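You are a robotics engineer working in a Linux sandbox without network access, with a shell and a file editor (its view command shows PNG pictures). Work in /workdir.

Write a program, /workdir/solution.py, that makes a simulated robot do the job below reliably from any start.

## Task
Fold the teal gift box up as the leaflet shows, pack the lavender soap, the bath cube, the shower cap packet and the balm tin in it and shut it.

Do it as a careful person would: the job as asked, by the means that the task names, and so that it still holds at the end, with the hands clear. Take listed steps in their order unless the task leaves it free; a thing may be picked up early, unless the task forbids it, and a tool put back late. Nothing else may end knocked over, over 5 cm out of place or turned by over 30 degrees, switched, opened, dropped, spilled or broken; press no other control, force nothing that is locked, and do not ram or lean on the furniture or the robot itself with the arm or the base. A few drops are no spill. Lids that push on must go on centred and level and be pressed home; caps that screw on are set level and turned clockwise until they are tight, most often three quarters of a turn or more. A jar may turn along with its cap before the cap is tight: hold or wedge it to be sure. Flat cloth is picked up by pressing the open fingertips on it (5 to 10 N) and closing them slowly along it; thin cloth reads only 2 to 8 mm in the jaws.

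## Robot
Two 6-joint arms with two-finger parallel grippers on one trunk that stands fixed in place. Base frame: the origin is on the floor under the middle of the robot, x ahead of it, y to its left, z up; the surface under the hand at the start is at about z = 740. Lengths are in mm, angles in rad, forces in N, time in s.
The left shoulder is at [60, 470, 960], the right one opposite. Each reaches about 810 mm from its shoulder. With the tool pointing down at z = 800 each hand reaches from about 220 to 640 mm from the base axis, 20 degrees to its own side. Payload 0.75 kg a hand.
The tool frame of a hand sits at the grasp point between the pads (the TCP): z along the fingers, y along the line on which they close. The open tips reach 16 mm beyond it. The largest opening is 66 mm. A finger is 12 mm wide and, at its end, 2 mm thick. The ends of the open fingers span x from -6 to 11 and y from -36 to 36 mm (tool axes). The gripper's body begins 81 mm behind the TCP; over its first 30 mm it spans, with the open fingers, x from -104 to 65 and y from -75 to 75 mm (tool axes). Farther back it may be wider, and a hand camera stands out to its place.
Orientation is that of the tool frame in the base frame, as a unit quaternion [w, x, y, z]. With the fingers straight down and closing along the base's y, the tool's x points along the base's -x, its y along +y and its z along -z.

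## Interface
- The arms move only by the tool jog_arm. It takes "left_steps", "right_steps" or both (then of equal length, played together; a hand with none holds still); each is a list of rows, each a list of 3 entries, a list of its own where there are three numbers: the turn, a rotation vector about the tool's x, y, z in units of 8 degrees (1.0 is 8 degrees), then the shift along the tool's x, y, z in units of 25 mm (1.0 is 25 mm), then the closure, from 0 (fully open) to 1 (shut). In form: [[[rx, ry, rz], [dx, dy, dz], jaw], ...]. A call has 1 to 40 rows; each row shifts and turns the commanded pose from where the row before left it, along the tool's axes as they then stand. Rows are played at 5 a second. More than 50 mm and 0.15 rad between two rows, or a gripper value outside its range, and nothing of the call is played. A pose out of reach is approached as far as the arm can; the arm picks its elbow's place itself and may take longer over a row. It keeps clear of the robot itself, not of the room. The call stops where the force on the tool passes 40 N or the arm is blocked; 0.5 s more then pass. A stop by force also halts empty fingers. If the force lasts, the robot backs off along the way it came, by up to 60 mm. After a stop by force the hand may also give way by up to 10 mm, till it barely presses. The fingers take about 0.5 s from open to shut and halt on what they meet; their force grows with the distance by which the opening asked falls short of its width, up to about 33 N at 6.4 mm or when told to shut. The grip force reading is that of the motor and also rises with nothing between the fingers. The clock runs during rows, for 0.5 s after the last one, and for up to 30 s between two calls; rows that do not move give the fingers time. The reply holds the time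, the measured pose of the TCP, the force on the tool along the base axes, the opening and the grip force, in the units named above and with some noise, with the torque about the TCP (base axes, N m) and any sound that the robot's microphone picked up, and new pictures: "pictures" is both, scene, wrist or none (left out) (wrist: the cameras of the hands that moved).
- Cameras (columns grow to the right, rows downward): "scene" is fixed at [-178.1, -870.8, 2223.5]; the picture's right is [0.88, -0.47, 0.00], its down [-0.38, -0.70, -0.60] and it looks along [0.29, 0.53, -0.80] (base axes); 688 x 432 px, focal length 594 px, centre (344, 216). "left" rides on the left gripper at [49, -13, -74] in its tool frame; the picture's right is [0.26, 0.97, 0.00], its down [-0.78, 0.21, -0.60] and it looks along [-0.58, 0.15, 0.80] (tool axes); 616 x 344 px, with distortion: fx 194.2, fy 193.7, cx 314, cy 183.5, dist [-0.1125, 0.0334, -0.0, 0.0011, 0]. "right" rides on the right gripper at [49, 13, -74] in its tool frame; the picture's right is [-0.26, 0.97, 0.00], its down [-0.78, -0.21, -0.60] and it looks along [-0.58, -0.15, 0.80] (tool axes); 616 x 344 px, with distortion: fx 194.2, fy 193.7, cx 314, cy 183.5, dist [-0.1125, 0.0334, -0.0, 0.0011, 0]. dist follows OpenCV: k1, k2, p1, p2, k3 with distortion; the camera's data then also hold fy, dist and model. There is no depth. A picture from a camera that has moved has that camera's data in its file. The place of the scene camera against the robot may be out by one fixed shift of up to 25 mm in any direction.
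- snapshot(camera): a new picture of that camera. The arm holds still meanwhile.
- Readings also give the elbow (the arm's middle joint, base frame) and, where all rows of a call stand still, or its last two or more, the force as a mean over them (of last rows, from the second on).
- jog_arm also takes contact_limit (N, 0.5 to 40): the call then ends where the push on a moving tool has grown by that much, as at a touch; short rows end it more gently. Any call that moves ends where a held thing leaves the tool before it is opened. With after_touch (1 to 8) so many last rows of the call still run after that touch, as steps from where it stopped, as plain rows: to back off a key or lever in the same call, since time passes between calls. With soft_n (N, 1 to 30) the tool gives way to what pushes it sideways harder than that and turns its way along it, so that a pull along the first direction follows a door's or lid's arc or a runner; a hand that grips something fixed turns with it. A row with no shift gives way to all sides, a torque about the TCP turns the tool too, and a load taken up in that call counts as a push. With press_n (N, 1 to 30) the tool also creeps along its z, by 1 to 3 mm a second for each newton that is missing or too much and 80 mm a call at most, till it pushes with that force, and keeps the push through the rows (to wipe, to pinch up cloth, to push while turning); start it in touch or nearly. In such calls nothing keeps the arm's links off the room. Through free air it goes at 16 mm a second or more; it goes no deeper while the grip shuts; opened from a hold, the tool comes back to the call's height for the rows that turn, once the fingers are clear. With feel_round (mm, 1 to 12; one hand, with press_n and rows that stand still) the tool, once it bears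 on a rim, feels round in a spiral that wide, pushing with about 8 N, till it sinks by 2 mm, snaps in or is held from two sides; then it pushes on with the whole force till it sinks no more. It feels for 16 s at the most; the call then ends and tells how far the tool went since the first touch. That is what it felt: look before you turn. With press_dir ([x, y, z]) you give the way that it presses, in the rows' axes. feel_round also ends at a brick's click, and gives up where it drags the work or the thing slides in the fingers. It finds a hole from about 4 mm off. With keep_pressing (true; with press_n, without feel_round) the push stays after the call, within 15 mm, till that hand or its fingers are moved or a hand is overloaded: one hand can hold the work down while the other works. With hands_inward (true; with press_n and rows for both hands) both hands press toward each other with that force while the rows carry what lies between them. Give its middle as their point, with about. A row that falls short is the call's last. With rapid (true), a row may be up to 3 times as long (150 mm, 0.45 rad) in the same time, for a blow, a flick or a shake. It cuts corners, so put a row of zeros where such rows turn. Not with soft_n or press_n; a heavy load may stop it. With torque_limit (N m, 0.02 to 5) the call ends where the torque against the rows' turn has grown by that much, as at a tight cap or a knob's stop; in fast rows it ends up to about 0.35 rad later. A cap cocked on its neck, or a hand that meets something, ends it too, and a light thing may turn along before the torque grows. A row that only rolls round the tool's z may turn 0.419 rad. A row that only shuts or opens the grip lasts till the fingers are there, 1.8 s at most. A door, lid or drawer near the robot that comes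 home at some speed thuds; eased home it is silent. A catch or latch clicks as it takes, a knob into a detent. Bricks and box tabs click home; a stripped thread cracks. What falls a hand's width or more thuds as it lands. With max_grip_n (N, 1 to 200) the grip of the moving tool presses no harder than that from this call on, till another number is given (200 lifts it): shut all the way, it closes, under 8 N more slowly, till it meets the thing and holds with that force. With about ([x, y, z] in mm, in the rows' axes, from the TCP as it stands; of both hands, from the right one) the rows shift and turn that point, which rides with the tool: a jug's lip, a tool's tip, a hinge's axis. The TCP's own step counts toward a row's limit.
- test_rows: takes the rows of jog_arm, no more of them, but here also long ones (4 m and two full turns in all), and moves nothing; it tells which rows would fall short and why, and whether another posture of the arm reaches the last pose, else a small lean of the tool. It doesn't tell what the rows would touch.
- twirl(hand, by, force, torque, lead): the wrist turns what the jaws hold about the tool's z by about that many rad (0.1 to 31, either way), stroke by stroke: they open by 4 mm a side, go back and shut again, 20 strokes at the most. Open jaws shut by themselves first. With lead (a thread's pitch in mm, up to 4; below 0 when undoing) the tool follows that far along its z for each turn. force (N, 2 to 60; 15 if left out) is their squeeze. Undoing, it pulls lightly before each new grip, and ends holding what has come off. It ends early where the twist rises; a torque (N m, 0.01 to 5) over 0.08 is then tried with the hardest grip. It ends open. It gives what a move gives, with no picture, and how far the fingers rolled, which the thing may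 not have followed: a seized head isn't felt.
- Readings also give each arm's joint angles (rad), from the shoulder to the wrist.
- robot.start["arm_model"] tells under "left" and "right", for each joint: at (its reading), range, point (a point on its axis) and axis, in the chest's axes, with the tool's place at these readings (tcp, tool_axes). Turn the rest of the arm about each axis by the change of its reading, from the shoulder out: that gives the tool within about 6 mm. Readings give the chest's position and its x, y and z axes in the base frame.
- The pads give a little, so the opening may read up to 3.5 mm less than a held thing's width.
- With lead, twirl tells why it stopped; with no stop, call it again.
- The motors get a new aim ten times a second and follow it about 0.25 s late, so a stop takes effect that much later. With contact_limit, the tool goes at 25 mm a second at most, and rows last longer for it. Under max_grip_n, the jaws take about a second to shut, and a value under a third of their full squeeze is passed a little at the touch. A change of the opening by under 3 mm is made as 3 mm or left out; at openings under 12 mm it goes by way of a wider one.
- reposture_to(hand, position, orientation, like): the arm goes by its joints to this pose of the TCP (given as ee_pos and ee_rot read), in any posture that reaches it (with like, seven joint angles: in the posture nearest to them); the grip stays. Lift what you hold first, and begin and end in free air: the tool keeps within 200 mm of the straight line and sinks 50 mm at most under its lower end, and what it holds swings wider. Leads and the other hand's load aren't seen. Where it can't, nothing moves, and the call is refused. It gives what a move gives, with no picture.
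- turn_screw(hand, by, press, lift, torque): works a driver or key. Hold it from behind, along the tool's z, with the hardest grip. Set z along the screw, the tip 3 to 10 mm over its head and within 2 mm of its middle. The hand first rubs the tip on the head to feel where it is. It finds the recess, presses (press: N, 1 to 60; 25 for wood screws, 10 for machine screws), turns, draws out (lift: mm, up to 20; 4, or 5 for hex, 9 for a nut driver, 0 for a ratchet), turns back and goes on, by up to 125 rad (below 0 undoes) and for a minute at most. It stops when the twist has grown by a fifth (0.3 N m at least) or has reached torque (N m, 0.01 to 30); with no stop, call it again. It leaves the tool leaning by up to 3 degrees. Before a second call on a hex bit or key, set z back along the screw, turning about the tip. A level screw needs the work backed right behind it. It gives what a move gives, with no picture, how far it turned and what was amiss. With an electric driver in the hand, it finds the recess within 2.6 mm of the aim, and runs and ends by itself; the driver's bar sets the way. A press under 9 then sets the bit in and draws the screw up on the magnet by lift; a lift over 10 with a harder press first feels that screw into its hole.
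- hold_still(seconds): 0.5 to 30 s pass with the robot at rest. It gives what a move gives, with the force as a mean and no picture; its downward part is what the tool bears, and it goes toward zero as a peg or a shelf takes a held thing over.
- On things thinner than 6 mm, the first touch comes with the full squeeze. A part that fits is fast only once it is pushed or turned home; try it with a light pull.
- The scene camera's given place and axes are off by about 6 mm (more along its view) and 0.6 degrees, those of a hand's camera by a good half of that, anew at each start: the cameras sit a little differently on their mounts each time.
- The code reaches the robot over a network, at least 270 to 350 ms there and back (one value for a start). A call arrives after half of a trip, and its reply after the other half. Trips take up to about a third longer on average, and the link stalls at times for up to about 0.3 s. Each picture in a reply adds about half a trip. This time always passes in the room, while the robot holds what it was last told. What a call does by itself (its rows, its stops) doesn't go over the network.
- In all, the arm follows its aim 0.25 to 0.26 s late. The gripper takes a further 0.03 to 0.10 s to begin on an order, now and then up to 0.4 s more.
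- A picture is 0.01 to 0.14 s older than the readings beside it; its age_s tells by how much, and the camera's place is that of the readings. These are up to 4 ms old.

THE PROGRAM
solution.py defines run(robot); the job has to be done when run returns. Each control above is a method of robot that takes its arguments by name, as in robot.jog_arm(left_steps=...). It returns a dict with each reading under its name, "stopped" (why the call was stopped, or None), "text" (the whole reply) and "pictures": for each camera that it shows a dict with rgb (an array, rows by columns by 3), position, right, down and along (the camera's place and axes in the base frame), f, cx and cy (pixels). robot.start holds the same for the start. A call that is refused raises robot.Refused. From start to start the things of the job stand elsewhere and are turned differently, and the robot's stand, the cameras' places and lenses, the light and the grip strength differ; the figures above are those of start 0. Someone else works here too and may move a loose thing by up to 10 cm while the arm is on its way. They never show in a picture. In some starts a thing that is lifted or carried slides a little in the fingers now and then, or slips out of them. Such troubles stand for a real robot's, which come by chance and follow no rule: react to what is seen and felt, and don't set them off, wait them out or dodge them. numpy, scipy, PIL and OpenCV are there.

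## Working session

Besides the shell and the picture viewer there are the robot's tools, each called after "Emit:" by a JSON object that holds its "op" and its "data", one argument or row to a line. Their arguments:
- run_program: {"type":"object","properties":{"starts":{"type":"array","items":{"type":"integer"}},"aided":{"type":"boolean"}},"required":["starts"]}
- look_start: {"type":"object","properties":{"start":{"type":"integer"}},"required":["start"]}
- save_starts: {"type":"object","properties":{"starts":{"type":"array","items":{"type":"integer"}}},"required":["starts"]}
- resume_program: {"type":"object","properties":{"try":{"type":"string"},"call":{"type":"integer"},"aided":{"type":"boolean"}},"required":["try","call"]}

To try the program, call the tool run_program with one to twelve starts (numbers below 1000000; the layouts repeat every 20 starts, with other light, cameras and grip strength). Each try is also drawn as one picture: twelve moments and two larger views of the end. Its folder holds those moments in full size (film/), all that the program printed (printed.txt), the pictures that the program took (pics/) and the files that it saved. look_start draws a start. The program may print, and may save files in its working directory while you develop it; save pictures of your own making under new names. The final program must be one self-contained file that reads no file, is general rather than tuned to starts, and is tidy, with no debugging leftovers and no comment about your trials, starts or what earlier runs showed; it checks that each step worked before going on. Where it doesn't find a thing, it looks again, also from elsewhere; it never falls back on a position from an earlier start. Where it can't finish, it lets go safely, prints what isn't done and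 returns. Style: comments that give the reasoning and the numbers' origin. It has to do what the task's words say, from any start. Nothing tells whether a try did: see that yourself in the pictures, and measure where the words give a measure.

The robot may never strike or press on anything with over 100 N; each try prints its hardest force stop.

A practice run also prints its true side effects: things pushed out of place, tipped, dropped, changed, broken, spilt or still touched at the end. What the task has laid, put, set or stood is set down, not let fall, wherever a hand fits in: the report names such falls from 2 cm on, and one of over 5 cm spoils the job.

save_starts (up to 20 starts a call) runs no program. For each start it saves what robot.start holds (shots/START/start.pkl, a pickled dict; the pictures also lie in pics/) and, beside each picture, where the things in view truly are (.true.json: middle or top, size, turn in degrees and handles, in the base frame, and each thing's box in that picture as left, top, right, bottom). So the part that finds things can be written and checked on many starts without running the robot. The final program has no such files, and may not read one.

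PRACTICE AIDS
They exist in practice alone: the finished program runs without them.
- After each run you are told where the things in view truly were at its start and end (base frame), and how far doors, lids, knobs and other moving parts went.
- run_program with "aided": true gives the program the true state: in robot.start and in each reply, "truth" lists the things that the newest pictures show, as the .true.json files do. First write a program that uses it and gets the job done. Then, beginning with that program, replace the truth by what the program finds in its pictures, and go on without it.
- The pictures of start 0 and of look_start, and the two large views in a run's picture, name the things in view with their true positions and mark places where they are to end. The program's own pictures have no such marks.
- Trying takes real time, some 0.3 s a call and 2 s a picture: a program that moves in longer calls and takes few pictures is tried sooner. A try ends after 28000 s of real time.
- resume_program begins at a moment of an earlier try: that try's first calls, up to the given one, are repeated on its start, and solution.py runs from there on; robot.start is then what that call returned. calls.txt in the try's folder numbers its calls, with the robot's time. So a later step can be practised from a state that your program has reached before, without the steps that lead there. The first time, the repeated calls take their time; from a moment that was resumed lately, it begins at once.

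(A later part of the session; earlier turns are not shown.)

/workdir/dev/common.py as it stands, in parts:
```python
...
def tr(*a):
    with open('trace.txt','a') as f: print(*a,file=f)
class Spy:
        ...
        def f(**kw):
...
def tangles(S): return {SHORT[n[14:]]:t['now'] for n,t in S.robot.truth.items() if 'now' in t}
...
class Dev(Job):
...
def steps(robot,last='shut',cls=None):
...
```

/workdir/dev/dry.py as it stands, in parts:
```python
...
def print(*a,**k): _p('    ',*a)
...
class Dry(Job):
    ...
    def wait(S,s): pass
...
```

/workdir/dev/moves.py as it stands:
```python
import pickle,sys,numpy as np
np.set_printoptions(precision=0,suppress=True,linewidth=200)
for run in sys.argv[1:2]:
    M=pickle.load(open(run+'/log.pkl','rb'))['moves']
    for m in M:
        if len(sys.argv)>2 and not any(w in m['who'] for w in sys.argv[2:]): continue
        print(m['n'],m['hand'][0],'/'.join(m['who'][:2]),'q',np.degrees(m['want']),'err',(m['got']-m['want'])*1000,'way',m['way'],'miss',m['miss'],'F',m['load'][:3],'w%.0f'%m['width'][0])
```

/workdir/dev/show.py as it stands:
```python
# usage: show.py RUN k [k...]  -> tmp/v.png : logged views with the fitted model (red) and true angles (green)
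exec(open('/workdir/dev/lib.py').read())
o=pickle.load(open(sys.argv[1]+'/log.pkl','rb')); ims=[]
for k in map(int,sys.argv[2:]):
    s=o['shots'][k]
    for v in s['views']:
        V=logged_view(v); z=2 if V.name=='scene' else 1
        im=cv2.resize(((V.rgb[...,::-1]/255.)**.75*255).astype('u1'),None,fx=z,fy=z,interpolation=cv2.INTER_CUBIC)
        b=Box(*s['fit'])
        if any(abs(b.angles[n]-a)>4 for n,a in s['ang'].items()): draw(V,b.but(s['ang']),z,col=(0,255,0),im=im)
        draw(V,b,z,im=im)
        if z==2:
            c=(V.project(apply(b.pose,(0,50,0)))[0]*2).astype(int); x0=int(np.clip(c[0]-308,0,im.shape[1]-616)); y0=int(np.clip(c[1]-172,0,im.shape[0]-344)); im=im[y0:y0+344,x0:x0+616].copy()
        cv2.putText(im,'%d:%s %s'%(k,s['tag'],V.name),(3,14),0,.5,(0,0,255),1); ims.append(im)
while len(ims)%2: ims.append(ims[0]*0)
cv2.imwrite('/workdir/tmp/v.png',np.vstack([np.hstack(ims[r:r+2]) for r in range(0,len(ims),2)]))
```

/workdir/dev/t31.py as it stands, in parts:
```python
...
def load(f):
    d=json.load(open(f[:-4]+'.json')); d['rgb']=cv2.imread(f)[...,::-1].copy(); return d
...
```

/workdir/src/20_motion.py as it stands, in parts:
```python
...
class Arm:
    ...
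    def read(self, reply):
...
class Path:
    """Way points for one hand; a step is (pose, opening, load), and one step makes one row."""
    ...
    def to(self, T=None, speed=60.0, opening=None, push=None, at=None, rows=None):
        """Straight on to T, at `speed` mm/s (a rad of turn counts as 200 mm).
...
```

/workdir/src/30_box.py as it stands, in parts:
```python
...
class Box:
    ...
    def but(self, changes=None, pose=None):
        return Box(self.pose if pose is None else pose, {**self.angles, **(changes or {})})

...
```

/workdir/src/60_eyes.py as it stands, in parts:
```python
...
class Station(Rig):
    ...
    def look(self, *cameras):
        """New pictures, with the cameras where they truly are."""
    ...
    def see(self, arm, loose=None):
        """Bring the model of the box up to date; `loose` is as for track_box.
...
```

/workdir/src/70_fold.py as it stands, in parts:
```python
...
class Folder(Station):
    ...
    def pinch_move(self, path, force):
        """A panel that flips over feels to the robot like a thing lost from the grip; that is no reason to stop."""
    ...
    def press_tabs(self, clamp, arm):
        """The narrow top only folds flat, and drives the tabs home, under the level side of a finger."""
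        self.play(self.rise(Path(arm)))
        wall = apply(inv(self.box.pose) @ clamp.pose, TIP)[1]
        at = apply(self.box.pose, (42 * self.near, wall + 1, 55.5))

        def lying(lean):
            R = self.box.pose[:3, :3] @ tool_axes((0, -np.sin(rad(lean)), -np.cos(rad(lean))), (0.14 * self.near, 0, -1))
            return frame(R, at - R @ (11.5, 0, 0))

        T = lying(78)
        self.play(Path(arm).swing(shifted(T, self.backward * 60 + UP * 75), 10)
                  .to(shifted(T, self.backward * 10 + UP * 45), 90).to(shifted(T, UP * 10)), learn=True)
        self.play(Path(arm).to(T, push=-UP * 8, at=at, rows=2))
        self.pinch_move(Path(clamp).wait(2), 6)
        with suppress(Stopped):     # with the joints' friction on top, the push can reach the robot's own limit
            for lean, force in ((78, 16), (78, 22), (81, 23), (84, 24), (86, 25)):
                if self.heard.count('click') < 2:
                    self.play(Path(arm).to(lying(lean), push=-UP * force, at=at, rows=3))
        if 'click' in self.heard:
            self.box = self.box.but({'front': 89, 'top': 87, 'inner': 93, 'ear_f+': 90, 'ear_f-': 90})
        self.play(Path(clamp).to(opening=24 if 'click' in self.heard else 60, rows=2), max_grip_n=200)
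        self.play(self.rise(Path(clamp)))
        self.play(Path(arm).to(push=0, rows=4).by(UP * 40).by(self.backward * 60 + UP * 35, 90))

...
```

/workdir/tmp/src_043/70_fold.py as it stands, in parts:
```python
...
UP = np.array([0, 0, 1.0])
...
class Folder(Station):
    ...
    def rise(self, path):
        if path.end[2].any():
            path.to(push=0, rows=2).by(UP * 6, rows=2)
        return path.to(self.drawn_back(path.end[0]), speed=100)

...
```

```bash
cd /workdir; diff tmp/src_bak_053/70_fold.py src/70_fold.py; diff tmp/src_bak_053/20_motion.py src/20_motion.py
```

```text
90,92c90,95
<     def hold_floor(self, arm):
<         """In the tray, with the gripper's long rail along it and the wrist clear of the rising lid."""
<         self.press_on(arm, self.at_end(-1, -5, CARD, 72, 0), 0, 14)
---
>     def hold_floor(self, arm, opening):
>         """In the tray.  Shut, the hand leans clear of the rising lid; open, its two tips keep the box from turning."""
>         if opening:
>             self.press_on(arm, self.at_end(-1, -opening / 2, CARD, 90, opening), opening, 20)
>         else:
>             self.press_on(arm, self.at_end(-1, -5, CARD, 72, 0), 0, 14)
94,95c97,98
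<     def hold_wall(self, arm):
<         """Grip the finished front wall near the robot's end, leaning out of the lid's way."""
---
>     def hold_wall(self, arm, grip, press):
>         """Grip the finished front wall near the robot's end, leaning out of the lid's way.  A hard grip would lever the tabs out."""
98c101
<         self.play(Path(arm).to(T).to(opening=0, rows=5).to(push=-UP * 5, rows=2), max_grip_n=12)
---
>         self.play(Path(arm).to(T).to(opening=0, rows=5).to(push=-UP * press, rows=2), max_grip_n=grip)
120a124,133
>     def slide_tray(self, goal):
>         """Once the front wall is locked, it serves as a handle."""
>         arm, start = self.front, self.box.pose
>         self.park(self.back)
>         self.hold_wall(arm, 8, 0)
>         poses = [blend(start, goal, u) @ inv(start) @ arm.goal for u in np.linspace(0, 1, 6)]
>         path = Path(arm).through(poses, 40).wait(2).to(opening=30, rows=3)
>         self.play(path.by(UP * 35))
>         self.box = self.box.but(pose=goal)
> 
128c141
<             self.drag(goal)
---
>             (self.slide_tray if self.box.angles['top'] > 80 else self.drag)(goal)
130c143
<         raise Failed('the blank would not slide')
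---
>         raise Failed('the box would not slide')
197c210,216
<         grasp = max(grasps, key=lambda g: joint_room(arm, self.course(name, g, {}, {name: peak})))
---
>         # An ear that was bent back asks more roll than the wrist has; the closing jaws then bring it the first bit.
>         for _ in range(5):
>             rooms = [joint_room(arm, self.course(name, grasp, {}, {name: peak})) for grasp in grasps]
>             if max(rooms) > 0.03:
>                 break
>             self.box = self.box.but({name: self.box.angles[name] + 6})
>         grasp = grasps[np.argmax(rooms)]
222c241
<         self.wait(DWELL)
---
>         self.wait(DWELL / 3)        # pressed flat, it keeps more than enough
287c306
<         """The narrow top only folds flat, and drives the tabs home, under the level side of a finger.  Tells if they clicked."""
---
>         """The narrow top only folds flat, and drives the tabs home, under the level side of a finger."""
296c315
<         T, self.heard = lying(78), ''
---
>         T = lying(78)
301,303c320,325
<         for lean, force in ((78, 16), (78, 22), (81, 24), (84, 26)):
<             if 'click' not in self.heard:
<                 self.play(Path(arm).to(lying(lean), push=-UP * force, at=at, rows=3))
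---
>         with suppress(Stopped):     # with the joints' friction on top, the push can reach the robot's own limit
>             for lean, force in ((78, 16), (78, 22), (81, 23), (84, 24), (86, 25)):
>                 if self.heard.count('click') < 2:
>                     self.play(Path(arm).to(lying(lean), push=-UP * force, at=at, rows=3))
>         if 'click' in self.heard:
>             self.box = self.box.but({'front': 89, 'top': 87, 'inner': 93, 'ear_f+': 90, 'ear_f-': 90})
307d328
<         return 'click' in self.heard
```

```bash
cd /workdir; cat dev/mk.sh; python3 - <<'EOF'
import re
p='src/70_fold.py'; s=open(p).read()
old=s[s.index("        self.pinch_move(Path(clamp).wait(2), 6)"):s.index("        self.play(self.rise(Path(clamp)))")]
new='''        with suppress(Stopped):     # with the joints' friction on top, the push can reach the robot's own limit
            # The clamp's pads brake the inner wall, so it is eased as the wall stops springing out.
            for lean, force, grip in ((78, 16, 6), (78, 22, 5), (81, 23, 3), (84, 24, 2), (86, 25, 1)):
                if self.heard.count('click') < 2:
                    self.pinch_move(Path(clamp).wait(1), grip)
                    self.play(Path(arm).to(lying(lean), push=-UP * force, at=at, rows=3))
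        self.play(Path(clamp).to(opening=24 if 'click' in self.heard else 60, rows=2), max_grip_n=200)
'''
s=s.replace(old,new); open(p,'w').write(s)
p='src/80_main.py'; s=open(p).read()
s=s.replace("""        if 'click' in self.heard:
            self.see(arm, {'front': (45, 89, 92)})""","""        if 'click' in self.heard:
            self.box = self.box.but({'front': 89, 'top': 87, 'inner': 93, 'ear_f+': 90, 'ear_f-': 90})
            self.see(arm, {'front': (45, 89, 92)})""")
open(p,'w').write(s)
EOF
cat > dev/e60.py <<'EOF'
class E(Dev):
    def play(S,*paths,**k):
        Dev.play(S,*paths,**k); f=sys._getframe(1)
        if f.f_code.co_name=='pinch_move': f=f.f_back
        if f.f_code.co_name=='press_tabs':
            S.robot.truth.clear(); S.look(S.back.name); T=tangles(S)
            tr('   ',S.robot.n,paths[0].arm.name,paths[0].arm.load[2].round(),k,'w %.1f grip %.1f'%(S.front.width,S.reply[S.front.name+'_gripper_force']),{n:round(T.get(n,-99),1) for n in('front','top','inner')})
def run(robot): steps(robot,'inner',E)
EOF
sh dev/mk.sh dev/e60.py runs/059_start140 front
```

```text
# usage: mk.sh dev/expN.py [RUNDIR MARK]
cd /workdir
python3 - "$2" "$3" <<'P'
import sys,pickle
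r=None
if sys.argv[1]:
    r=pickle.load(open(sys.argv[1]+'/log.pkl','rb'))['marks'][sys.argv[2]]; print('resume at call',pickle.loads(r)['n'])
open('tmp/resume.py','w').write('RESUME=%r\n'%r)
P
cat src/[1-8]*.py tmp/resume.py dev/common.py "$1" > solution.py
resume at call 297
```

Emit:
{"op": "resume_program", "data": {
  "try": "059_start140",
  "call": 297,
  "aided": true
}}

```text
start 140: the program ran to its end; ended at 1073 s after 44 calls; force stops 0; side effects: none; picture: runs/060_start140/film.png
truly, at the start (base frame, mm): teal gift box middle [371.0, 22.0, 741.0], turned -149.0 degrees; lavender soap middle [511.0, 389.0, 751.0], turned -59.0 degrees; teal gift box inside top [371.0, 21.0, 742.0], turned -149.0 degrees; bath cube middle [369.0, -318.0, 752.0], turned 39.0 degrees; shower cap packet middle [520.0, -380.0, 749.0], turned -158.0 degrees; balm tin middle [269.0, 344.0, 750.0], turned 25.0 degrees; teal gift box left front ear middle [421.0, 176.0, 741.0], turned to -0.0 degrees (shut 90.0, open 0.0); teal gift box right back ear middle [320.0, -130.0, 741.0], turned to 0.0 degrees (shut 90.0, open 0.0); teal gift box left side middle [476.0, 85.0, 741.0], turned to 0.0 degrees (shut 90.0, open 0.0); teal gift box inner wall middle [288.0, 162.0, 741.0], turned to -0.0 degrees (shut 90.0, open 0.0); teal gift box right lid wing middle [382.0, -217.0, 741.0], turned to 0.0 degrees (shut 90.0, open 0.0); teal gift box wall top middle [302.0, 138.0, 741.0], turned to -0.0 degrees (shut 90.0, open 0.0); teal gift box front wall middle [317.0, 113.0, 741.0], turned to -0.0 degrees (shut 90.0, open 0.0); teal gift box right side middle [266.0, -40.0, 741.0], turned to 0.0 degrees (shut 90.0, open 0.0); teal gift box back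 wall middle [425.0, -68.0, 741.0], turned to -0.0 degrees (shut 90.0, open 0.0); teal gift box lid middle [477.0, -156.0, 741.0], turned to 0.0 degrees (shut 90.0, open 0.0)
truly, at the end (base frame, mm): teal gift box middle [395.0, 65.0, 741.0], turned 178.0 degrees; lavender soap middle [511.0, 389.0, 751.0], turned -59.0 degrees; teal gift box inside top [395.0, 64.0, 742.0], turned 178.0 degrees; bath cube middle [414.0, -508.0, 752.0], turned 0.0 degrees; shower cap packet middle [542.0, -448.0, 749.0], turned -179.0 degrees; balm tin middle [269.0, 344.0, 750.0], turned 25.0 degrees; teal gift box wall top middle [398.0, 143.0, 793.0], turned to 86.9 degrees (shut 90.0, open 0.0); teal gift box inner wall middle [398.0, 140.0, 768.0], turned to 92.3 degrees (shut 90.0, open 0.0); teal gift box front wall middle [398.0, 145.0, 767.0], turned to 89.5 degrees (shut 90.0, open 0.0); teal gift box left side middle [491.0, 62.0, 767.0], turned to 90.2 degrees (shut 90.0, open 0.0); teal gift box right side middle [299.0, 68.0, 767.0], turned to 90.2 degrees (shut 90.0, open 0.0); teal gift box right back ear middle [325.0, -9.0, 767.0], turned to 92.4 degrees (shut 90.0, open 0.0); teal gift box left back ear middle [461.0, -14.0, 767.0], turned to 91.5 degrees (shut 90.0, open 0.0); teal gift box back wall middle [392.0, -41.0, 741.0], turned to 0.0 degrees (shut 90.0, open 0.0); teal gift box lid middle [389.0, -143.0, 741.0], turned to -0.0 degrees (shut 90.0, open 0.0); teal gift box right lid wing middle [276.0, -143.0, 741.0], turned to 0.5 degrees (shut 90.0, open 0.0)
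truly, parts that move: teal gift box left front ear turns from 90 (shut) to 0 (open) degrees: -0 at the start, -24.5 to 153.5 on the way, 89.6 at the end; teal gift box right back ear turns from 90 (shut) to 0 (open) degrees: 0 at the start, -24 to 155.5 on the way, 92.4 at the end; teal gift box left side turns from 90 (shut) to 0 (open) degrees: 0 at the start, 0 to 147.8 on the way, 90.2 at the end; teal gift box inner wall turns from 90 (shut) to 0 (open) degrees: -0 at the start, -0 to 127.9 on the way, 92.3 at the end; teal gift box right lid wing turns from 90 (shut) to 0 (open) degrees: 0 at the start, 0 to 0.5 on the way, 0.5 at the end; teal gift box wall top turns from 90 (shut) to 0 (open) degrees: -0 at the start, -0 to 88.2 on the way, 86.9 at the end; teal gift box front wall turns from 90 (shut) to 0 (open) degrees: -0 at the start, -0.3 to 90.5 on the way, 89.5 at the end; teal gift box right side turns from 90 (shut) to 0 (open) degrees: 0 at the start, 0 to 147.6 on the way, 90.2 at the end
```

```bash
cd /workdir; cat runs/060_start140/trace.txt | cut -c1-200
```

```text
[306]#0 v2 396,61,178 inner:69(!67) front:34
    318 right 0.0 {} w 5.0 grip 33.3 {'front': 90.5, 'top': 54.6, 'inner': 124.9}
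    320 right 0.0 {'learn': True} w 5.0 grip 32.7 {'front': 90.5, 'top': 54.6, 'inner': 124.9}
    322 right -8.0 {} w 5.0 grip 33.3 {'front': 90.4, 'top': 55.5, 'inner': 124.0}
    324 left 0.0 {'max_grip_n': 6} w 5.6 grip 6.8 {'front': 90.4, 'top': 55.6, 'inner': 123.9}
    326 right -16.0 {} w 5.9 grip 7.8 {'front': 89.9, 'top': 70.1, 'inner': 110.1}
    328 left 0.0 {'max_grip_n': 5} w 6.3 grip 7.2 {'front': 89.6, 'top': 83.9, 'inner': 96.6}
   SOUND 329 click, click
    330 right -22.0 {} w 5.9 grip 7.4 {'front': 89.5, 'top': 88.2, 'inner': 92.3}
    332 left 0.0 {'max_grip_n': 200} w 24.4 grip 0.0 {'front': 89.5, 'top': 88.2, 'inner': 92.3}
    334 left 0.0 {} w 24.4 grip 0.0 {'front': 89.5, 'top': 88.2, 'inner': 92.3}
    336 right 0.0 {} w 24.4 grip 0.0 {'front': 89.5, 'top': 86.9, 'inner': 92.3}
[338]#1 v2 392,67,178 !off [-3.1  2. ] tilt 0 front:92
== mark inner call 339 t 1072.8
```

```bash
cd /workdir; cat runs/059_start197/trace.txt | cut -c1-200 | sed -n '/mark sideN/,/mark front/p'; python3 dev/moves.py runs/059_start197 | awk '$1>250 && $1<285' | cut -c1-200; sed -n 255,275p runs/059_start197/calls.txt | cut -c1-250
```

```text
== mark sideN call 180 t 554.7
[191]#24 v2 395,54,-180 
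[205]#25 v3 396,53,180 ear_f-:87 side-:87
== mark earfF call 206 t 649.6
[219]#26 v4 397,51,179 ear_f+:87 side+:91
== mark earfN call 220 t 714.9
[231]#27 v2 387,-9,-179 
[245]#28 v3 383,-5,180 ear_b-:94 side-:87
== mark earbF call 246 t 814.4
[258]#29 v4 382,-5,179 ear_b+:94 side+:91
== mark earbN call 259 t 869.3
   STOP 268 stopped in row 7 (right hand): the force on the tool passed its limit at 40 N (the readings are from after the
   MISHAP 268
[282]#30 v3 388,29,178 front:0 inner:-1
[291]#31 v2 392,64,178 
[309]#32 v3 390,61,178 inner:9
[315]#33 v2 391,60,178 front:43 inner:12
== mark front call 316 t 1031.5
252 r bend/twist_ear q [ 60.  29.  93. -10.  55.  66.] err [-0.  0. -1.  0. -2.  0.] way [ 1. -1. -1.  1.  1. -1.] miss [0. 1. 0.] F [0. 0. 0.] w34
255 r go_over/see q [ 49.  20.  91.   5.  69. -85.] err [ 1. -4.  4.  1. -4.  5.] way [-1. -1. -1.  1.  1. -1.] miss [-1.  0.  1.] F [0. 0. 0.] w66
257 r go_over/see q [  36.   32.   94.   35.   67. -114.] err [ 0.  2. -5.  3. -1.  1.] way [ 1.  1. -0.  1. -1. -1.] miss [1. 2. 1.] F [0. 0. 0.] w66
260 l go_over/park q [-31. -13. 124.  -2.  70.   1.] err [-4. -5.  3. -0.  0. -5.] way [-1. -1.  1.  1.  1. -1.] miss [-1. -0.  1.] F [0. 0. 0.] w66
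262 r go_over/park q [ 33. -13. 124.  -3.  69.   2.] err [-0. -2.  4. -2.  1.  3.] way [-1. -1.  1. -1.  1.  1.] miss [-1. -1. -0.] F [0. 0. 0.] w66
264 l go_over/press_on q [-41.  36. 100. -29.  34.  68.] err [-1. -1. -2.  6.  6. -9.] way [-1.  1. -1. -1. -1.  1.] miss [-0.  0.  1.] F [0. 0. 0.] w66
265 l press_on/hold q [-41.  37. 100. -29.  33.  68.] err [-3. -1. -3. 20.  7. -5.] way [ 0.  1.  1. -1. -1.  1.] miss [-0.  1.  1.] F [  0.   0. -11.] w66
266 r go_over/press_on q [ 26.  26. 121.  34.  30. -91.] err [  2.   1.  -7. -10.   1.   9.] way [ 1.  1. -1.  1. -1. -1.] miss [2. 1. 1.] F [0. 0. 0.] w66
267 r press_on/hold q [ 26.  27. 121.  35.  29. -92.] err [  5.  -3.   1. -10.  -4.  10.] way [-1.  1.  1.  1. -1. -1.] miss [-0.  1.  0.] F [  0.   0. -11.] w66
269 l <lambda>/let_go q [-35.  29. 106. -26.  37.  72.] err [  2.  -6. -13. -15.  -2.  12.] way [ 1. -1.  1.  1.  1. -1.] miss [ 5. -5.  7.] F [0. 0. 0.] w66
270 l go_over/park q [-33.  20. 106. -23.  45.  69.] err [  3. -10.  -6. -12.  -3.  10.] way [ 1. -1.  1.  1.  1. -1.] miss [ 4. -3.  7.] F [0. 0. 0.] w66
272 l go_over/park q [-31. -13. 124.  -2.  70.   1.] err [ 0. -1.  0. -3.  1.  0.] way [ 1. -1.  1.  1.  1. -1.] miss [-0. -0.  0.] F [0. 0. 0.] w66
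274 r <lambda>/let_go q [ 29.  24. 118.  31.  33. -83.] err [ -1. -13.  -2.  -2.  -3.   6.] way [-1. -1.  1. -1.  1.  1.] miss [3. 1. 6.] F [0. 0. 0.] w66
275 r go_over/park q [ 26.  14. 118.  24.  42. -79.] err [ -0. -18.   6.  -3.  -3.   5.] way [-1. -1. -0. -1.  1.  1.] miss [ 0. -1.  5.] F [0. 0. 0.] w66
277 r go_over/park q [ 33. -13. 124.  -3.  69.   2.] err [ 2. -1.  4. -2.  1.  3.] way [ 1. -1.  1. -1.  1.  1.] miss [-1. -0. -1.] F [0. 0. 0.] w66
281 l go_over/see q [-18.  21. 122. -60.  40. 115.] err [ 2.  2. -3. -2.  2.  7.] way [-1.  1. -1. -1. -1.  1.] miss [1. 0. 0.] F [0. 0. 0.] w66
283 l go_over/park q [-31. -13. 124.  -2.  70.   1.] err [ 0.  3. -1.  0. -0.  0.] way [-1. -1.  1.  1.  1. -1.] miss [ 0. -0. -0.] F [0. 0. 0.] w66
255 861.6 s jog_arm
256 862.0 s snapshot
257 866.1 s jog_arm
258 866.5 s snapshot
259 869.3 s hold_still
260 876.2 s jog_arm
261 877.2 s reposture_to
262 884.7 s jog_arm
263 885.8 s reposture_to
264 891.3 s jog_arm
265 893.8 s jog_arm
266 899.3 s jog_arm
267 901.8 s jog_arm
268 903.9 s jog_arm
269 906.5 s jog_arm
270 908.8 s jog_arm
271 909.8 s reposture_to
272 914.1 s jog_arm
273 915.2 s reposture_to
274 917.8 s jog_arm
275 920.1 s jog_arm
```

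```bash
cd /workdir; cat runs/059_start218/trace.txt | cut -c1-200 ; cat runs/059_start218/printed.txt; python3 dev/moves.py runs/059_start218 | awk '$1>480' | cut -c1-200
```

```text
calibrated [455.2  -1.5] [455.0, 2.0, 741.0] [-1.   0.  -0.2  1.1 -0.9 -3.2] [-1.2 -0.4  0.2  2.3  0.7 -3.2]
== mark ready call 40 t 125.4
   #0 spot soap scene [562. 397. 740.] m1.4  err [ 3.9 -4.5] -0
   #1 spot cube scene [ 639. -313.  740.] m2.4  err [-6.9 -4.1] -2
   #2 spot tin scene [438. 426. 740.] m0.8  err [ 4.1 -5.9] 7
   #3 spot cap scene [ 640. -215.  740.] m2.3  err [-0.4 -9.3] -2
   #4 spot cube right [ 644. -313.  740.] m0.8  err [-2.4 -4.4] 2
   #5 spot cube right [ 644. -313.  740.] m0.6  err [-2.2 -4.5] -0
[56]#6 v2 455,-2,177 !off [ 0. -4.] tilt 0 
   #7 spot cube right [ 538. -450.  740.] m0.7  err [-3.8 -3.8] -1
   #8 spot cap right [ 639. -211.  740.] m0.8  err [-1.2 -5.2] -0
   #9 spot cap right [ 639. -211.  740.] m0.5  err [-1.  -5.1] -0
[74]#10 v4 455,-1,177 !off [ 0.1 -3.4] tilt 0 
   #11 spot cap right [ 517. -554.  740.] m0.8  err [-4.5 -3.3] -0
== mark clear call 75 t 206.7
[84]#12 v2 388,47,180 !off [ 0.6 -3.1] tilt 0 
[99]#13 v3 388,52,179 side-:1
[111]#14 v3 389,52,-179 side-:16
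[122]#15 v3 388,50,-178 side-:89 ear_f-:-7(!-10) ear_b-:-10
== mark sideF call 123 t 358.2
[134]#16 v2 416,55,179 
[146]#17 v3 418,51,177 !off [ 0.2 -3.9] tilt 0 side+:15
[154]#18 v2 420,43,176 !off [ 0.9 -3.6] tilt 0 side+:91 ear_f+:-1(!-23) ear_b+:-23
== mark sideN call 155 t 474.5
[166]#19 v2 395,55,179 ear_f+:-1(!-23)
[179]#20 v3 394,52,180 ear_f-:87 side-:89
== mark earfF call 180 t 565.4
[190]#21 v3 396,50,179 ear_f+:88 side+:91
== mark earfN call 191 t 615.6
[203]#22 v2 387,-10,-179 
[219]#23 v4 384,-7,-180 !off [ 0.2 -3.2] tilt 0 ear_b-:93 side-:88
== mark earbF call 220 t 725.8
[230]#24 v3 384,-6,-180 ear_b+:93 side+:91
== mark earbN call 231 t 778.5
[242]#25 v2 394,61,179 
[256]#26 v3 394,57,179 inner:10
[262]#27 v2 394,57,179 front:44 inner:13
== mark front call 263 t 879.0
[274]#28 v3 395,54,179 inner:68(!66) front:37
   STOP 284 stopped in row 13 (left hand): the held thing left the tool; the commanded pose is now the measured one
   SOUND 294 click, click
[299]#29 v2 393,50,179 front:89
== mark inner call 300 t 1006.2
[322]#30 v3 393,54,178 flap:2
[332]#31 v3 393,55,178 flap:21
[339]#32 v2 392,56,178 back:38 lid:-1 flap:23
== mark back call 340 t 1146.2
[355]#33 v3 392,55,178 wing-:65 back:36 lid:-2 flap:4(!7)
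[366]#34 v3 392,53,176 !off [ 0.6 -3.3] tilt 0 wing-:102 back:35 lid:-1 flap:4
== mark wingF call 367 t 1253.4
[374]#35 v2 391,54,176 wing+:66 back:36 lid:-3 flap:4
[384]#36 v3 392,54,176 wing+:103 back:33 lid:-4 flap:6
== mark wingN call 385 t 1326.3
[398]#37 v2 392,58,176 flap:81 back:19 lid:-3
== mark flap call 399 t 1387.3
   #38 spot soap left [562. 397. 740.] m0.7  err [ 4.2 -4. ] 0
   #39 spot soap left [562. 397. 740.] m0.6  err [ 4.5 -4.1] 0
[415]#40 v3 394,53,176 !off [ 1.2 -5.3] tilt 0 
   #41 spot soap left [428.  23. 742.] m0.6  err [ 1.4 -2.8] 0
   #42 spot cube right [ 539. -449.  740.] m0.7  err [-3.2 -3.5] 0
   #43 spot cube right [ 539. -449.  740.] m0.5  err [-3.4 -3.4] -1
[430]#44 v2 394,55,176 !off [ 0.7 -3.1] tilt 0 
   #45 spot cube right [360.  87. 742.] m0.7  err [ 1.2 -1.6] -3
   #46 spot tin left [439. 429. 740.] m0.5  err [ 5.2 -3. ] -1
   #47 spot tin left [439. 429. 740.] m0.3  err [ 4.9 -3. ] 7
[443]#48 v2 392,55,175 !off [-1.3 -3.4] tilt 0 
   #49 spot tin left [432.  81. 742.] m0.7  err [ 1.4 -3.8] 6
   #50 spot cap right [ 517. -554.  740.] m0.7  err [-5.3 -2.8] -0
   #51 spot cap right [ 517. -554.  740.] m0.5  err [-5.  -2.8] -1
[459]#52 v2 393,54,176 !off [-0.1 -4.3] tilt 0 
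   #53 spot cap right [352.  31. 742.] m0.5  err [ 0.9 -1.7] -0
== mark pack call 460 t 1564.7
[472]#54 v3 393,53,-178 lid:50 back:91 flap:80
[489]#55 v3 391,57,-178 lid:90 back:85 flap:87
[500]#56 v3 393,51,-175 lid:-10(!94) back:-4(!88) flap:36(!86)
   MISHAP 500
[510]#57 v3 390,53,-174 lid:107(!94) back:88 flap:36(!86)
== mark shut call 511 t 1791.8
Trying again: the left hand cannot reach [389. 115. 964.]
done
481 l go_over/park q [-31. -13. 124.  -1.  70.   6.] err [-2.  9. -9.  3.  4. -3.] way [ 1. -1.  1. -1.  1.  1.] miss [ 2. -1.  0.] F [0. 0. 0.] w66
483 r go_over/park q [ 33. -13. 124.  -3.  69.   0.] err [-2.  7. -7. -4.  9.  1.] way [-1. -1.  1. -1.  1.  1.] miss [ 1. -1. -0.] F [0. 0. 0.] w66
488 l go_over/see q [ -57.   49.   47.    7.   88. -101.] err [ 0. -3.  2.  1. -0. -2.] way [-1.  1. -1.  1.  1. -1.] miss [0. 0. 1.] F [0. 0. 0.] w66
490 l go_over/park q [-31. -13. 124.  -1.  70.   6.] err [ 4.  2.  2.  2. -5.  2.] way [ 1. -1.  1. -1. -1.  1.] miss [ 1.  1. -1.] F [0. 0. 0.] w66
492 l go_over/hold_wall q [ -68.   24.  116.   63.   46. -118.] err [-2. -6.  7. -2. -2. -2.] way [-1.  1.  1.  1. -1. -1.] miss [-2.  1.  0.] F [0. 0. 0.] w30
493 l hold_wall/shut_lid q [ -68.   30.  116.   68.   44. -125.] err [  3. -27. -10. -12.  -5.  -4.] way [ 1.  1. -1.  1. -1. -1.] miss [ 3. -7. 12.] F [ 0.  0. -5.] w16
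494 r go_over/push_lid q [  41.   44.   95.   99.   46. -131.] err [-0. -2.  1. -1. -4.  1.] way [ 1.  1. -1.  1. -1. -1.] miss [ 0. -0. -0.] F [0. 0. 0.] w0
495 r push_lid/shut_lid q [  45.   42.   89.   94.   42. -121.] err [-1.  4. -2. -2. -3.  3.] way [-1. -1.  1. -1.  1.  1.] miss [ 1. -0. -2.] F [0. 0. 0.] w0
496 l shut_lid/finish q [ -72.    9.  135.   64.   46. -124.] err [-1. -2.  3. -6.  0.  4.] way [ 1. -1.  1.  1. -1. -1.] miss [-1.  1. -1.] F [0. 0. 0.] w24
499 l go_over/see q [-59.  13. 126.  47.  12. -57.] err [ -1.  -1.  -2. -21.   4.  21.] way [ 1.  1. -1. -1. -1.  1.] miss [-0. -0.  0.] F [0. 0. 0.] w66
501 l <lambda>/let_go q [-60.   7. 128.  38.  15. -48.] err [-1. -0. -3.  8.  2. -6.] way [-1. -1.  1. -1.  1.  1.] miss [ 1. -1.  1.] F [0. 0. 0.] w66
502 l go_over/park q [-31. -13. 124.  -1.  70.   6.] err [-0. -4. -2.  3.  4. -3.] way [ 1. -1. -1. -1.  1.  1.] miss [-0.  1.  2.] F [0. 0. 0.] w66
504 r <lambda>/let_go q [  42.   38.   95.   93.   44. -123.] err [ 2.  1.  3.  1. -3. -4.] way [-1. -1.  1. -1.  1. -1.] miss [-1. -0. -2.] F [0. 0. 0.] w0
505 r go_over/park q [ 33. -13. 124.  -3.  69.   0.] err [-2. -1.  6.  1.  2.  3.] way [-1. -1.  1. -1.  1.  1.] miss [-2. -1. -1.] F [0. 0. 0.] w66
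509 r go_over/see q [ 80.  49.  53. -38.  73.  91.] err [-1. -1.  4.  2. -6.  1.] way [ 1.  1. -1. -1.  1.  1.] miss [ 0.  0. -1.] F [0. 0. 0.] w66
512 r go_over/park q [ 33. -13. 124.  -3.  69.   0.] err [-1.  4. -2.  1. -1. -7.] way [-1. -1.  1.  1. -1. -1.] miss [ 1.  0. -1.] F [0. 0. 0.] w66
```

```bash
cd /workdir; cat > dev/t38.py <<'EOF'
import pickle,glob,re,numpy as np
np.set_printoptions(precision=0,suppress=True,linewidth=200)
from collections import defaultdict
D=defaultdict(list)
for run in sorted(glob.glob('runs/05[239]_*')):
    try: M=pickle.load(open(run+'/log.pkl','rb'))['moves']
    except Exception as e: continue
    for m in M:
        if 'felt' in m: D['/'.join(m['who'][:2])].append((np.linalg.norm(m['felt']),run[5:],m['n']))
for k,v in D.items():
    v.sort(reverse=True); print(k.ljust(30),len(v),'med %.0f'%np.median([a[0] for a in v]),['%.0f %s:%d'%a for a in v[:3]])
L=pickle.load(open('runs/059_start218/log.pkl','rb'))
for k in (54,55,56,57): print(k,L['shots'][k]['ang'],L['shots'][k]['fit'][1])
for m in pickle.load(open('runs/059_start197/log.pkl','rb'))['moves']:
    if 263<m['n']<272: print(m['n'],m['hand'],m['felt'],m['pose'][:3,3])
EOF
python3 dev/t38.py; python3 dev/show.py runs/059_start218 55
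```

```text
calibrate/calibrate            324 med 3 ['16 052_start2:13', '15 059_start176:24', '15 059_start154:33']
go_over/hover                  126 med 3 ['13 053_start48:61', '11 052_start1:463', '11 053_start48:59']
move_item/clear_table          240 med 3 ['20 053_start111:90', '17 053_start111:69', '16 053_start111:94']
settle/move_item               142 med 3 ['20 052_start7:502', '19 052_start7:500', '19 052_start1:487']
go_over/see                    540 med 4 ['24 053_start133:504', '23 053_start69:158', '22 053_start133:507']
go_over/park                   627 med 3 ['17 053_start90:323', '15 053_start90:815', '13 053_start90:708']
go_over/press_on               343 med 3 ['12 059_start197:455', '11 059_start154:378', '11 059_start218:345']
press_on/hold                  310 med 12 ['21 052_start7:178', '19 053_start111:201', '19 052_start5:193']
drag/bring                     182 med 3 ['7 053_start48:213', '7 052_start5:253', '7 052_start5:105']
go_over/lift_from_flat         130 med 3 ['15 059_start218:100', '14 059_start230:115', '14 059_start218:87']
settle/lift_from_flat          184 med 4 ['16 053_start111:129', '15 053_start90:112', '15 053_start111:130']
lift_from_flat/start_crease    647 med 16 ['30 053_start69:288', '30 059_start140:363', '29 059_start140:285']
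go_over/sweep                  35 med 3 ['18 053_start111:155', '11 052_start5:143', '8 059_start230:152']
sweep/side_up                  70 med 6 ['17 059_start197:170', '17 053_start111:203', '17 053_start24:189']
go_over/bend                   136 med 4 ['15 052_start2:213', '15 053_start24:251', '15 053_start133:267']
bend/twist_ear                 216 med 5 ['18 053_start69:246', '17 059_start230:259', '16 052_start5:263']
go_over/raise_wall             33 med 2 ['5 053_start24:414', '5 053_start133:387', '4 053_start48:348']
raise_wall/front_up            34 med 3 ['7 053_start111:331', '5 053_start24:319', '5 053_start69:308']
bend/inner_wall_in             51 med 3 ['12 053_start69:316', '11 059_start154:300', '8 059_start230:331']
go_over/roll_front             38 med 2 ['7 053_start90:495', '7 053_start90:403', '6 053_start90:670']
roll_front/inner_wall_in       190 med 6 ['18 053_start90:313', '17 053_start90:349', '17 053_start111:355']
press_tabs/inner_wall_in       383 med 9 ['34 053_start90:850', '33 053_start90:683', '33 053_start90:439']
press_on/hold_floor            33 med 14 ['21 059_start218:346', '21 059_start154:379', '19 059_start140:382']
raise_wall/back_up             32 med 2 ['9 053_start24:416', '7 059_start140:371', '6 053_start111:396']
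bend/wing_in                   96 med 3 ['11 059_start140:405', '10 059_start140:385', '9 053_start133:396']
go_over/squeeze                36 med 3 ['8 053_start111:414', '8 059_start176:393', '7 053_start69:400']
squeeze/wing_in                108 med 4 ['13 059_start230:440', '11 052_start7:422', '10 053_start24:439']
bend/bend_flap                 27 med 4 ['11 053_start48:398', '11 053_start69:434', '9 052_start5:474']
move_item/pack                 248 med 5 ['20 052_start3:471', '20 052_start5:553', '20 059_start154:492']
go_over/hold_wall              14 med 3 ['5 059_start218:492', '5 052_start5:561', '4 059_start176:517']
hold_wall/shut_lid             14 med 7 ['15 059_start218:493', '9 053_start48:497', '8 053_start69:541']
go_over/push_lid               14 med 2 ['5 053_start69:542', '4 052_start5:563', '3 053_start24:548']
push_lid/shut_lid              14 med 2 ['7 059_start176:521', '5 053_start111:524', '4 059_start218:495']
shut_lid/finish                14 med 3 ['4 052_start3:485', '4 059_start218:496', '3 052_start2:476']
go_over/tuck_in                13 med 4 ['9 059_start176:527', '6 052_start3:490', '6 053_start111:532']
tuck_in/shut_lid               78 med 4 ['12 052_start1:540', '10 059_start176:534', '9 053_start111:539']
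settle/squeeze                 12 med 3 ['6 059_start218:358', '5 053_start24:435', '4 059_start176:414']
<lambda>/let_go                84 med 4 ['19 059_start230:551', '18 053_start133:483', '14 059_start140:465']
go_over/search                 14 med 2 ['4 053_start69:495', '4 052_start5:544', '4 052_start7:44']
carry/move_item                145 med 4 ['21 059_start218:426', '19 053_start24:536', '19 059_start176:468']
settle/carry                   40 med 4 ['16 059_start176:469', '16 053_start48:485', '15 053_start24:537']
bend/flap_in                   18 med 3 ['13 059_start197:509', '8 059_start230:463', '6 059_start140:429']
54 {'lid': 50.4, 'flap': 80.2, 'wing+': 101.5, 'wing-': 101.5, 'back': 90.5, 'top': 84.6, 'ear_f+': 89.6, 'ear_b+': 91.8, 'ear_b-': 91.0, 'inner': 94.6, 'side+': 89.1} {'front': np.float64(88.72554013396315), 'top': 87, 'inner': 93, 'back': np.float64(90.73531884329714), 'lid': np.float64(50.17955331829202), 'flap': np.float64(80.09608172310135), 'side+': np.float64(90.80065239948058), 'ear_f+': 90, 'ear_b+': np.float64(93.15318464033905), 'wing+': np.float64(102.87531811107075), 'side-': np.float64(88.29231077231998), 'ear_f-': 90, 'ear_b-': np.float64(93.16707946020256), 'wing-': np.float64(102.39622261593001)}
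55 {'top': 84.5, 'ear_f+': 89.6, 'flap': 88.5, 'inner': 94.7, 'wing+': 101.4, 'side+': 89.2, 'lid': 91.3, 'ear_b+': 90.9, 'back': 87.8, 'wing-': 101.4, 'front': 89.5, 'ear_b-': 90.9, 'side-': 89.2} {'front': np.float64(88.72554013396315), 'top': 87, 'inner': 93, 'back': np.float64(85.46608823430365), 'lid': np.float64(89.51879622719478), 'flap': np.float64(86.54712903940579), 'side+': np.float64(90.80065239948058), 'ear_f+': 90, 'ear_b+': np.float64(93.15318464033905), 'wing+': np.float64(102.87531811107075), 'side-': np.float64(88.29231077231998), 'ear_f-': 90, 'ear_b-': np.float64(93.16707946020256), 'wing-': np.float64(102.39622261593001)}
56 {'lid': 93.8, 'back': 87.9, 'top': 83.0, 'wing+': 101.3, 'wing-': 101.3, 'inner': 96.2, 'ear_b+': 89.5, 'ear_f+': 89.6, 'ear_b-': 90.4, 'side+': 89.6, 'flap': 86.1, 'front': 89.5} {'front': np.float64(92.21142241559397), 'top': 87, 'inner': 93, 'back': np.float64(-3.8933412262122826), 'lid': np.float64(-9.599048759301077), 'flap': np.float64(35.81785504582414), 'side+': np.float64(88.24762746803816), 'ear_f+': 90, 'ear_b+': np.float64(93.15318464033905), 'wing+': np.float64(102.87531811107075), 'side-': np.float64(90.38840761432746), 'ear_f-': 90, 'ear_b-': np.float64(93.16707946020256), 'wing-': np.float64(102.39622261593001)}
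57 {'top': 83.0, 'ear_f+': 89.6, 'front': 89.5, 'inner': 96.2, 'flap': 86.1, 'wing+': 101.3, 'lid': 93.8, 'side+': 89.6, 'ear_b+': 89.5, 'back': 87.9, 'side-': 89.6} {'front': np.float64(92.21142241559397), 'top': 87, 'inner': 93, 'back': np.float64(88.17784373436048), 'lid': np.float64(107.05032270313657), 'flap': np.float64(35.81785504582414), 'side+': np.float64(88.24762746803816), 'ear_f+': 90, 'ear_b+': np.float64(93.15318464033905), 'wing+': np.float64(102.87531811107075), 'side-': np.float64(90.38840761432746), 'ear_f-': 90, 'ear_b-': np.float64(93.16707946020256), 'wing-': np.float64(102.39622261593001)}
264 left [-1.  1. -1.] [383. 113. 766.]
265 left [-2. -1.  9.] [383. 114. 760.]
266 right [ 0.  1. -1.] [ 381. -252.  766.]
267 right [-0.  6. 10.] [ 379. -252.  759.]
269 left [ 4. -3.  0.] [401. 164. 797.]
270 left [-1.  0. -2.] [399. 186. 858.]
```

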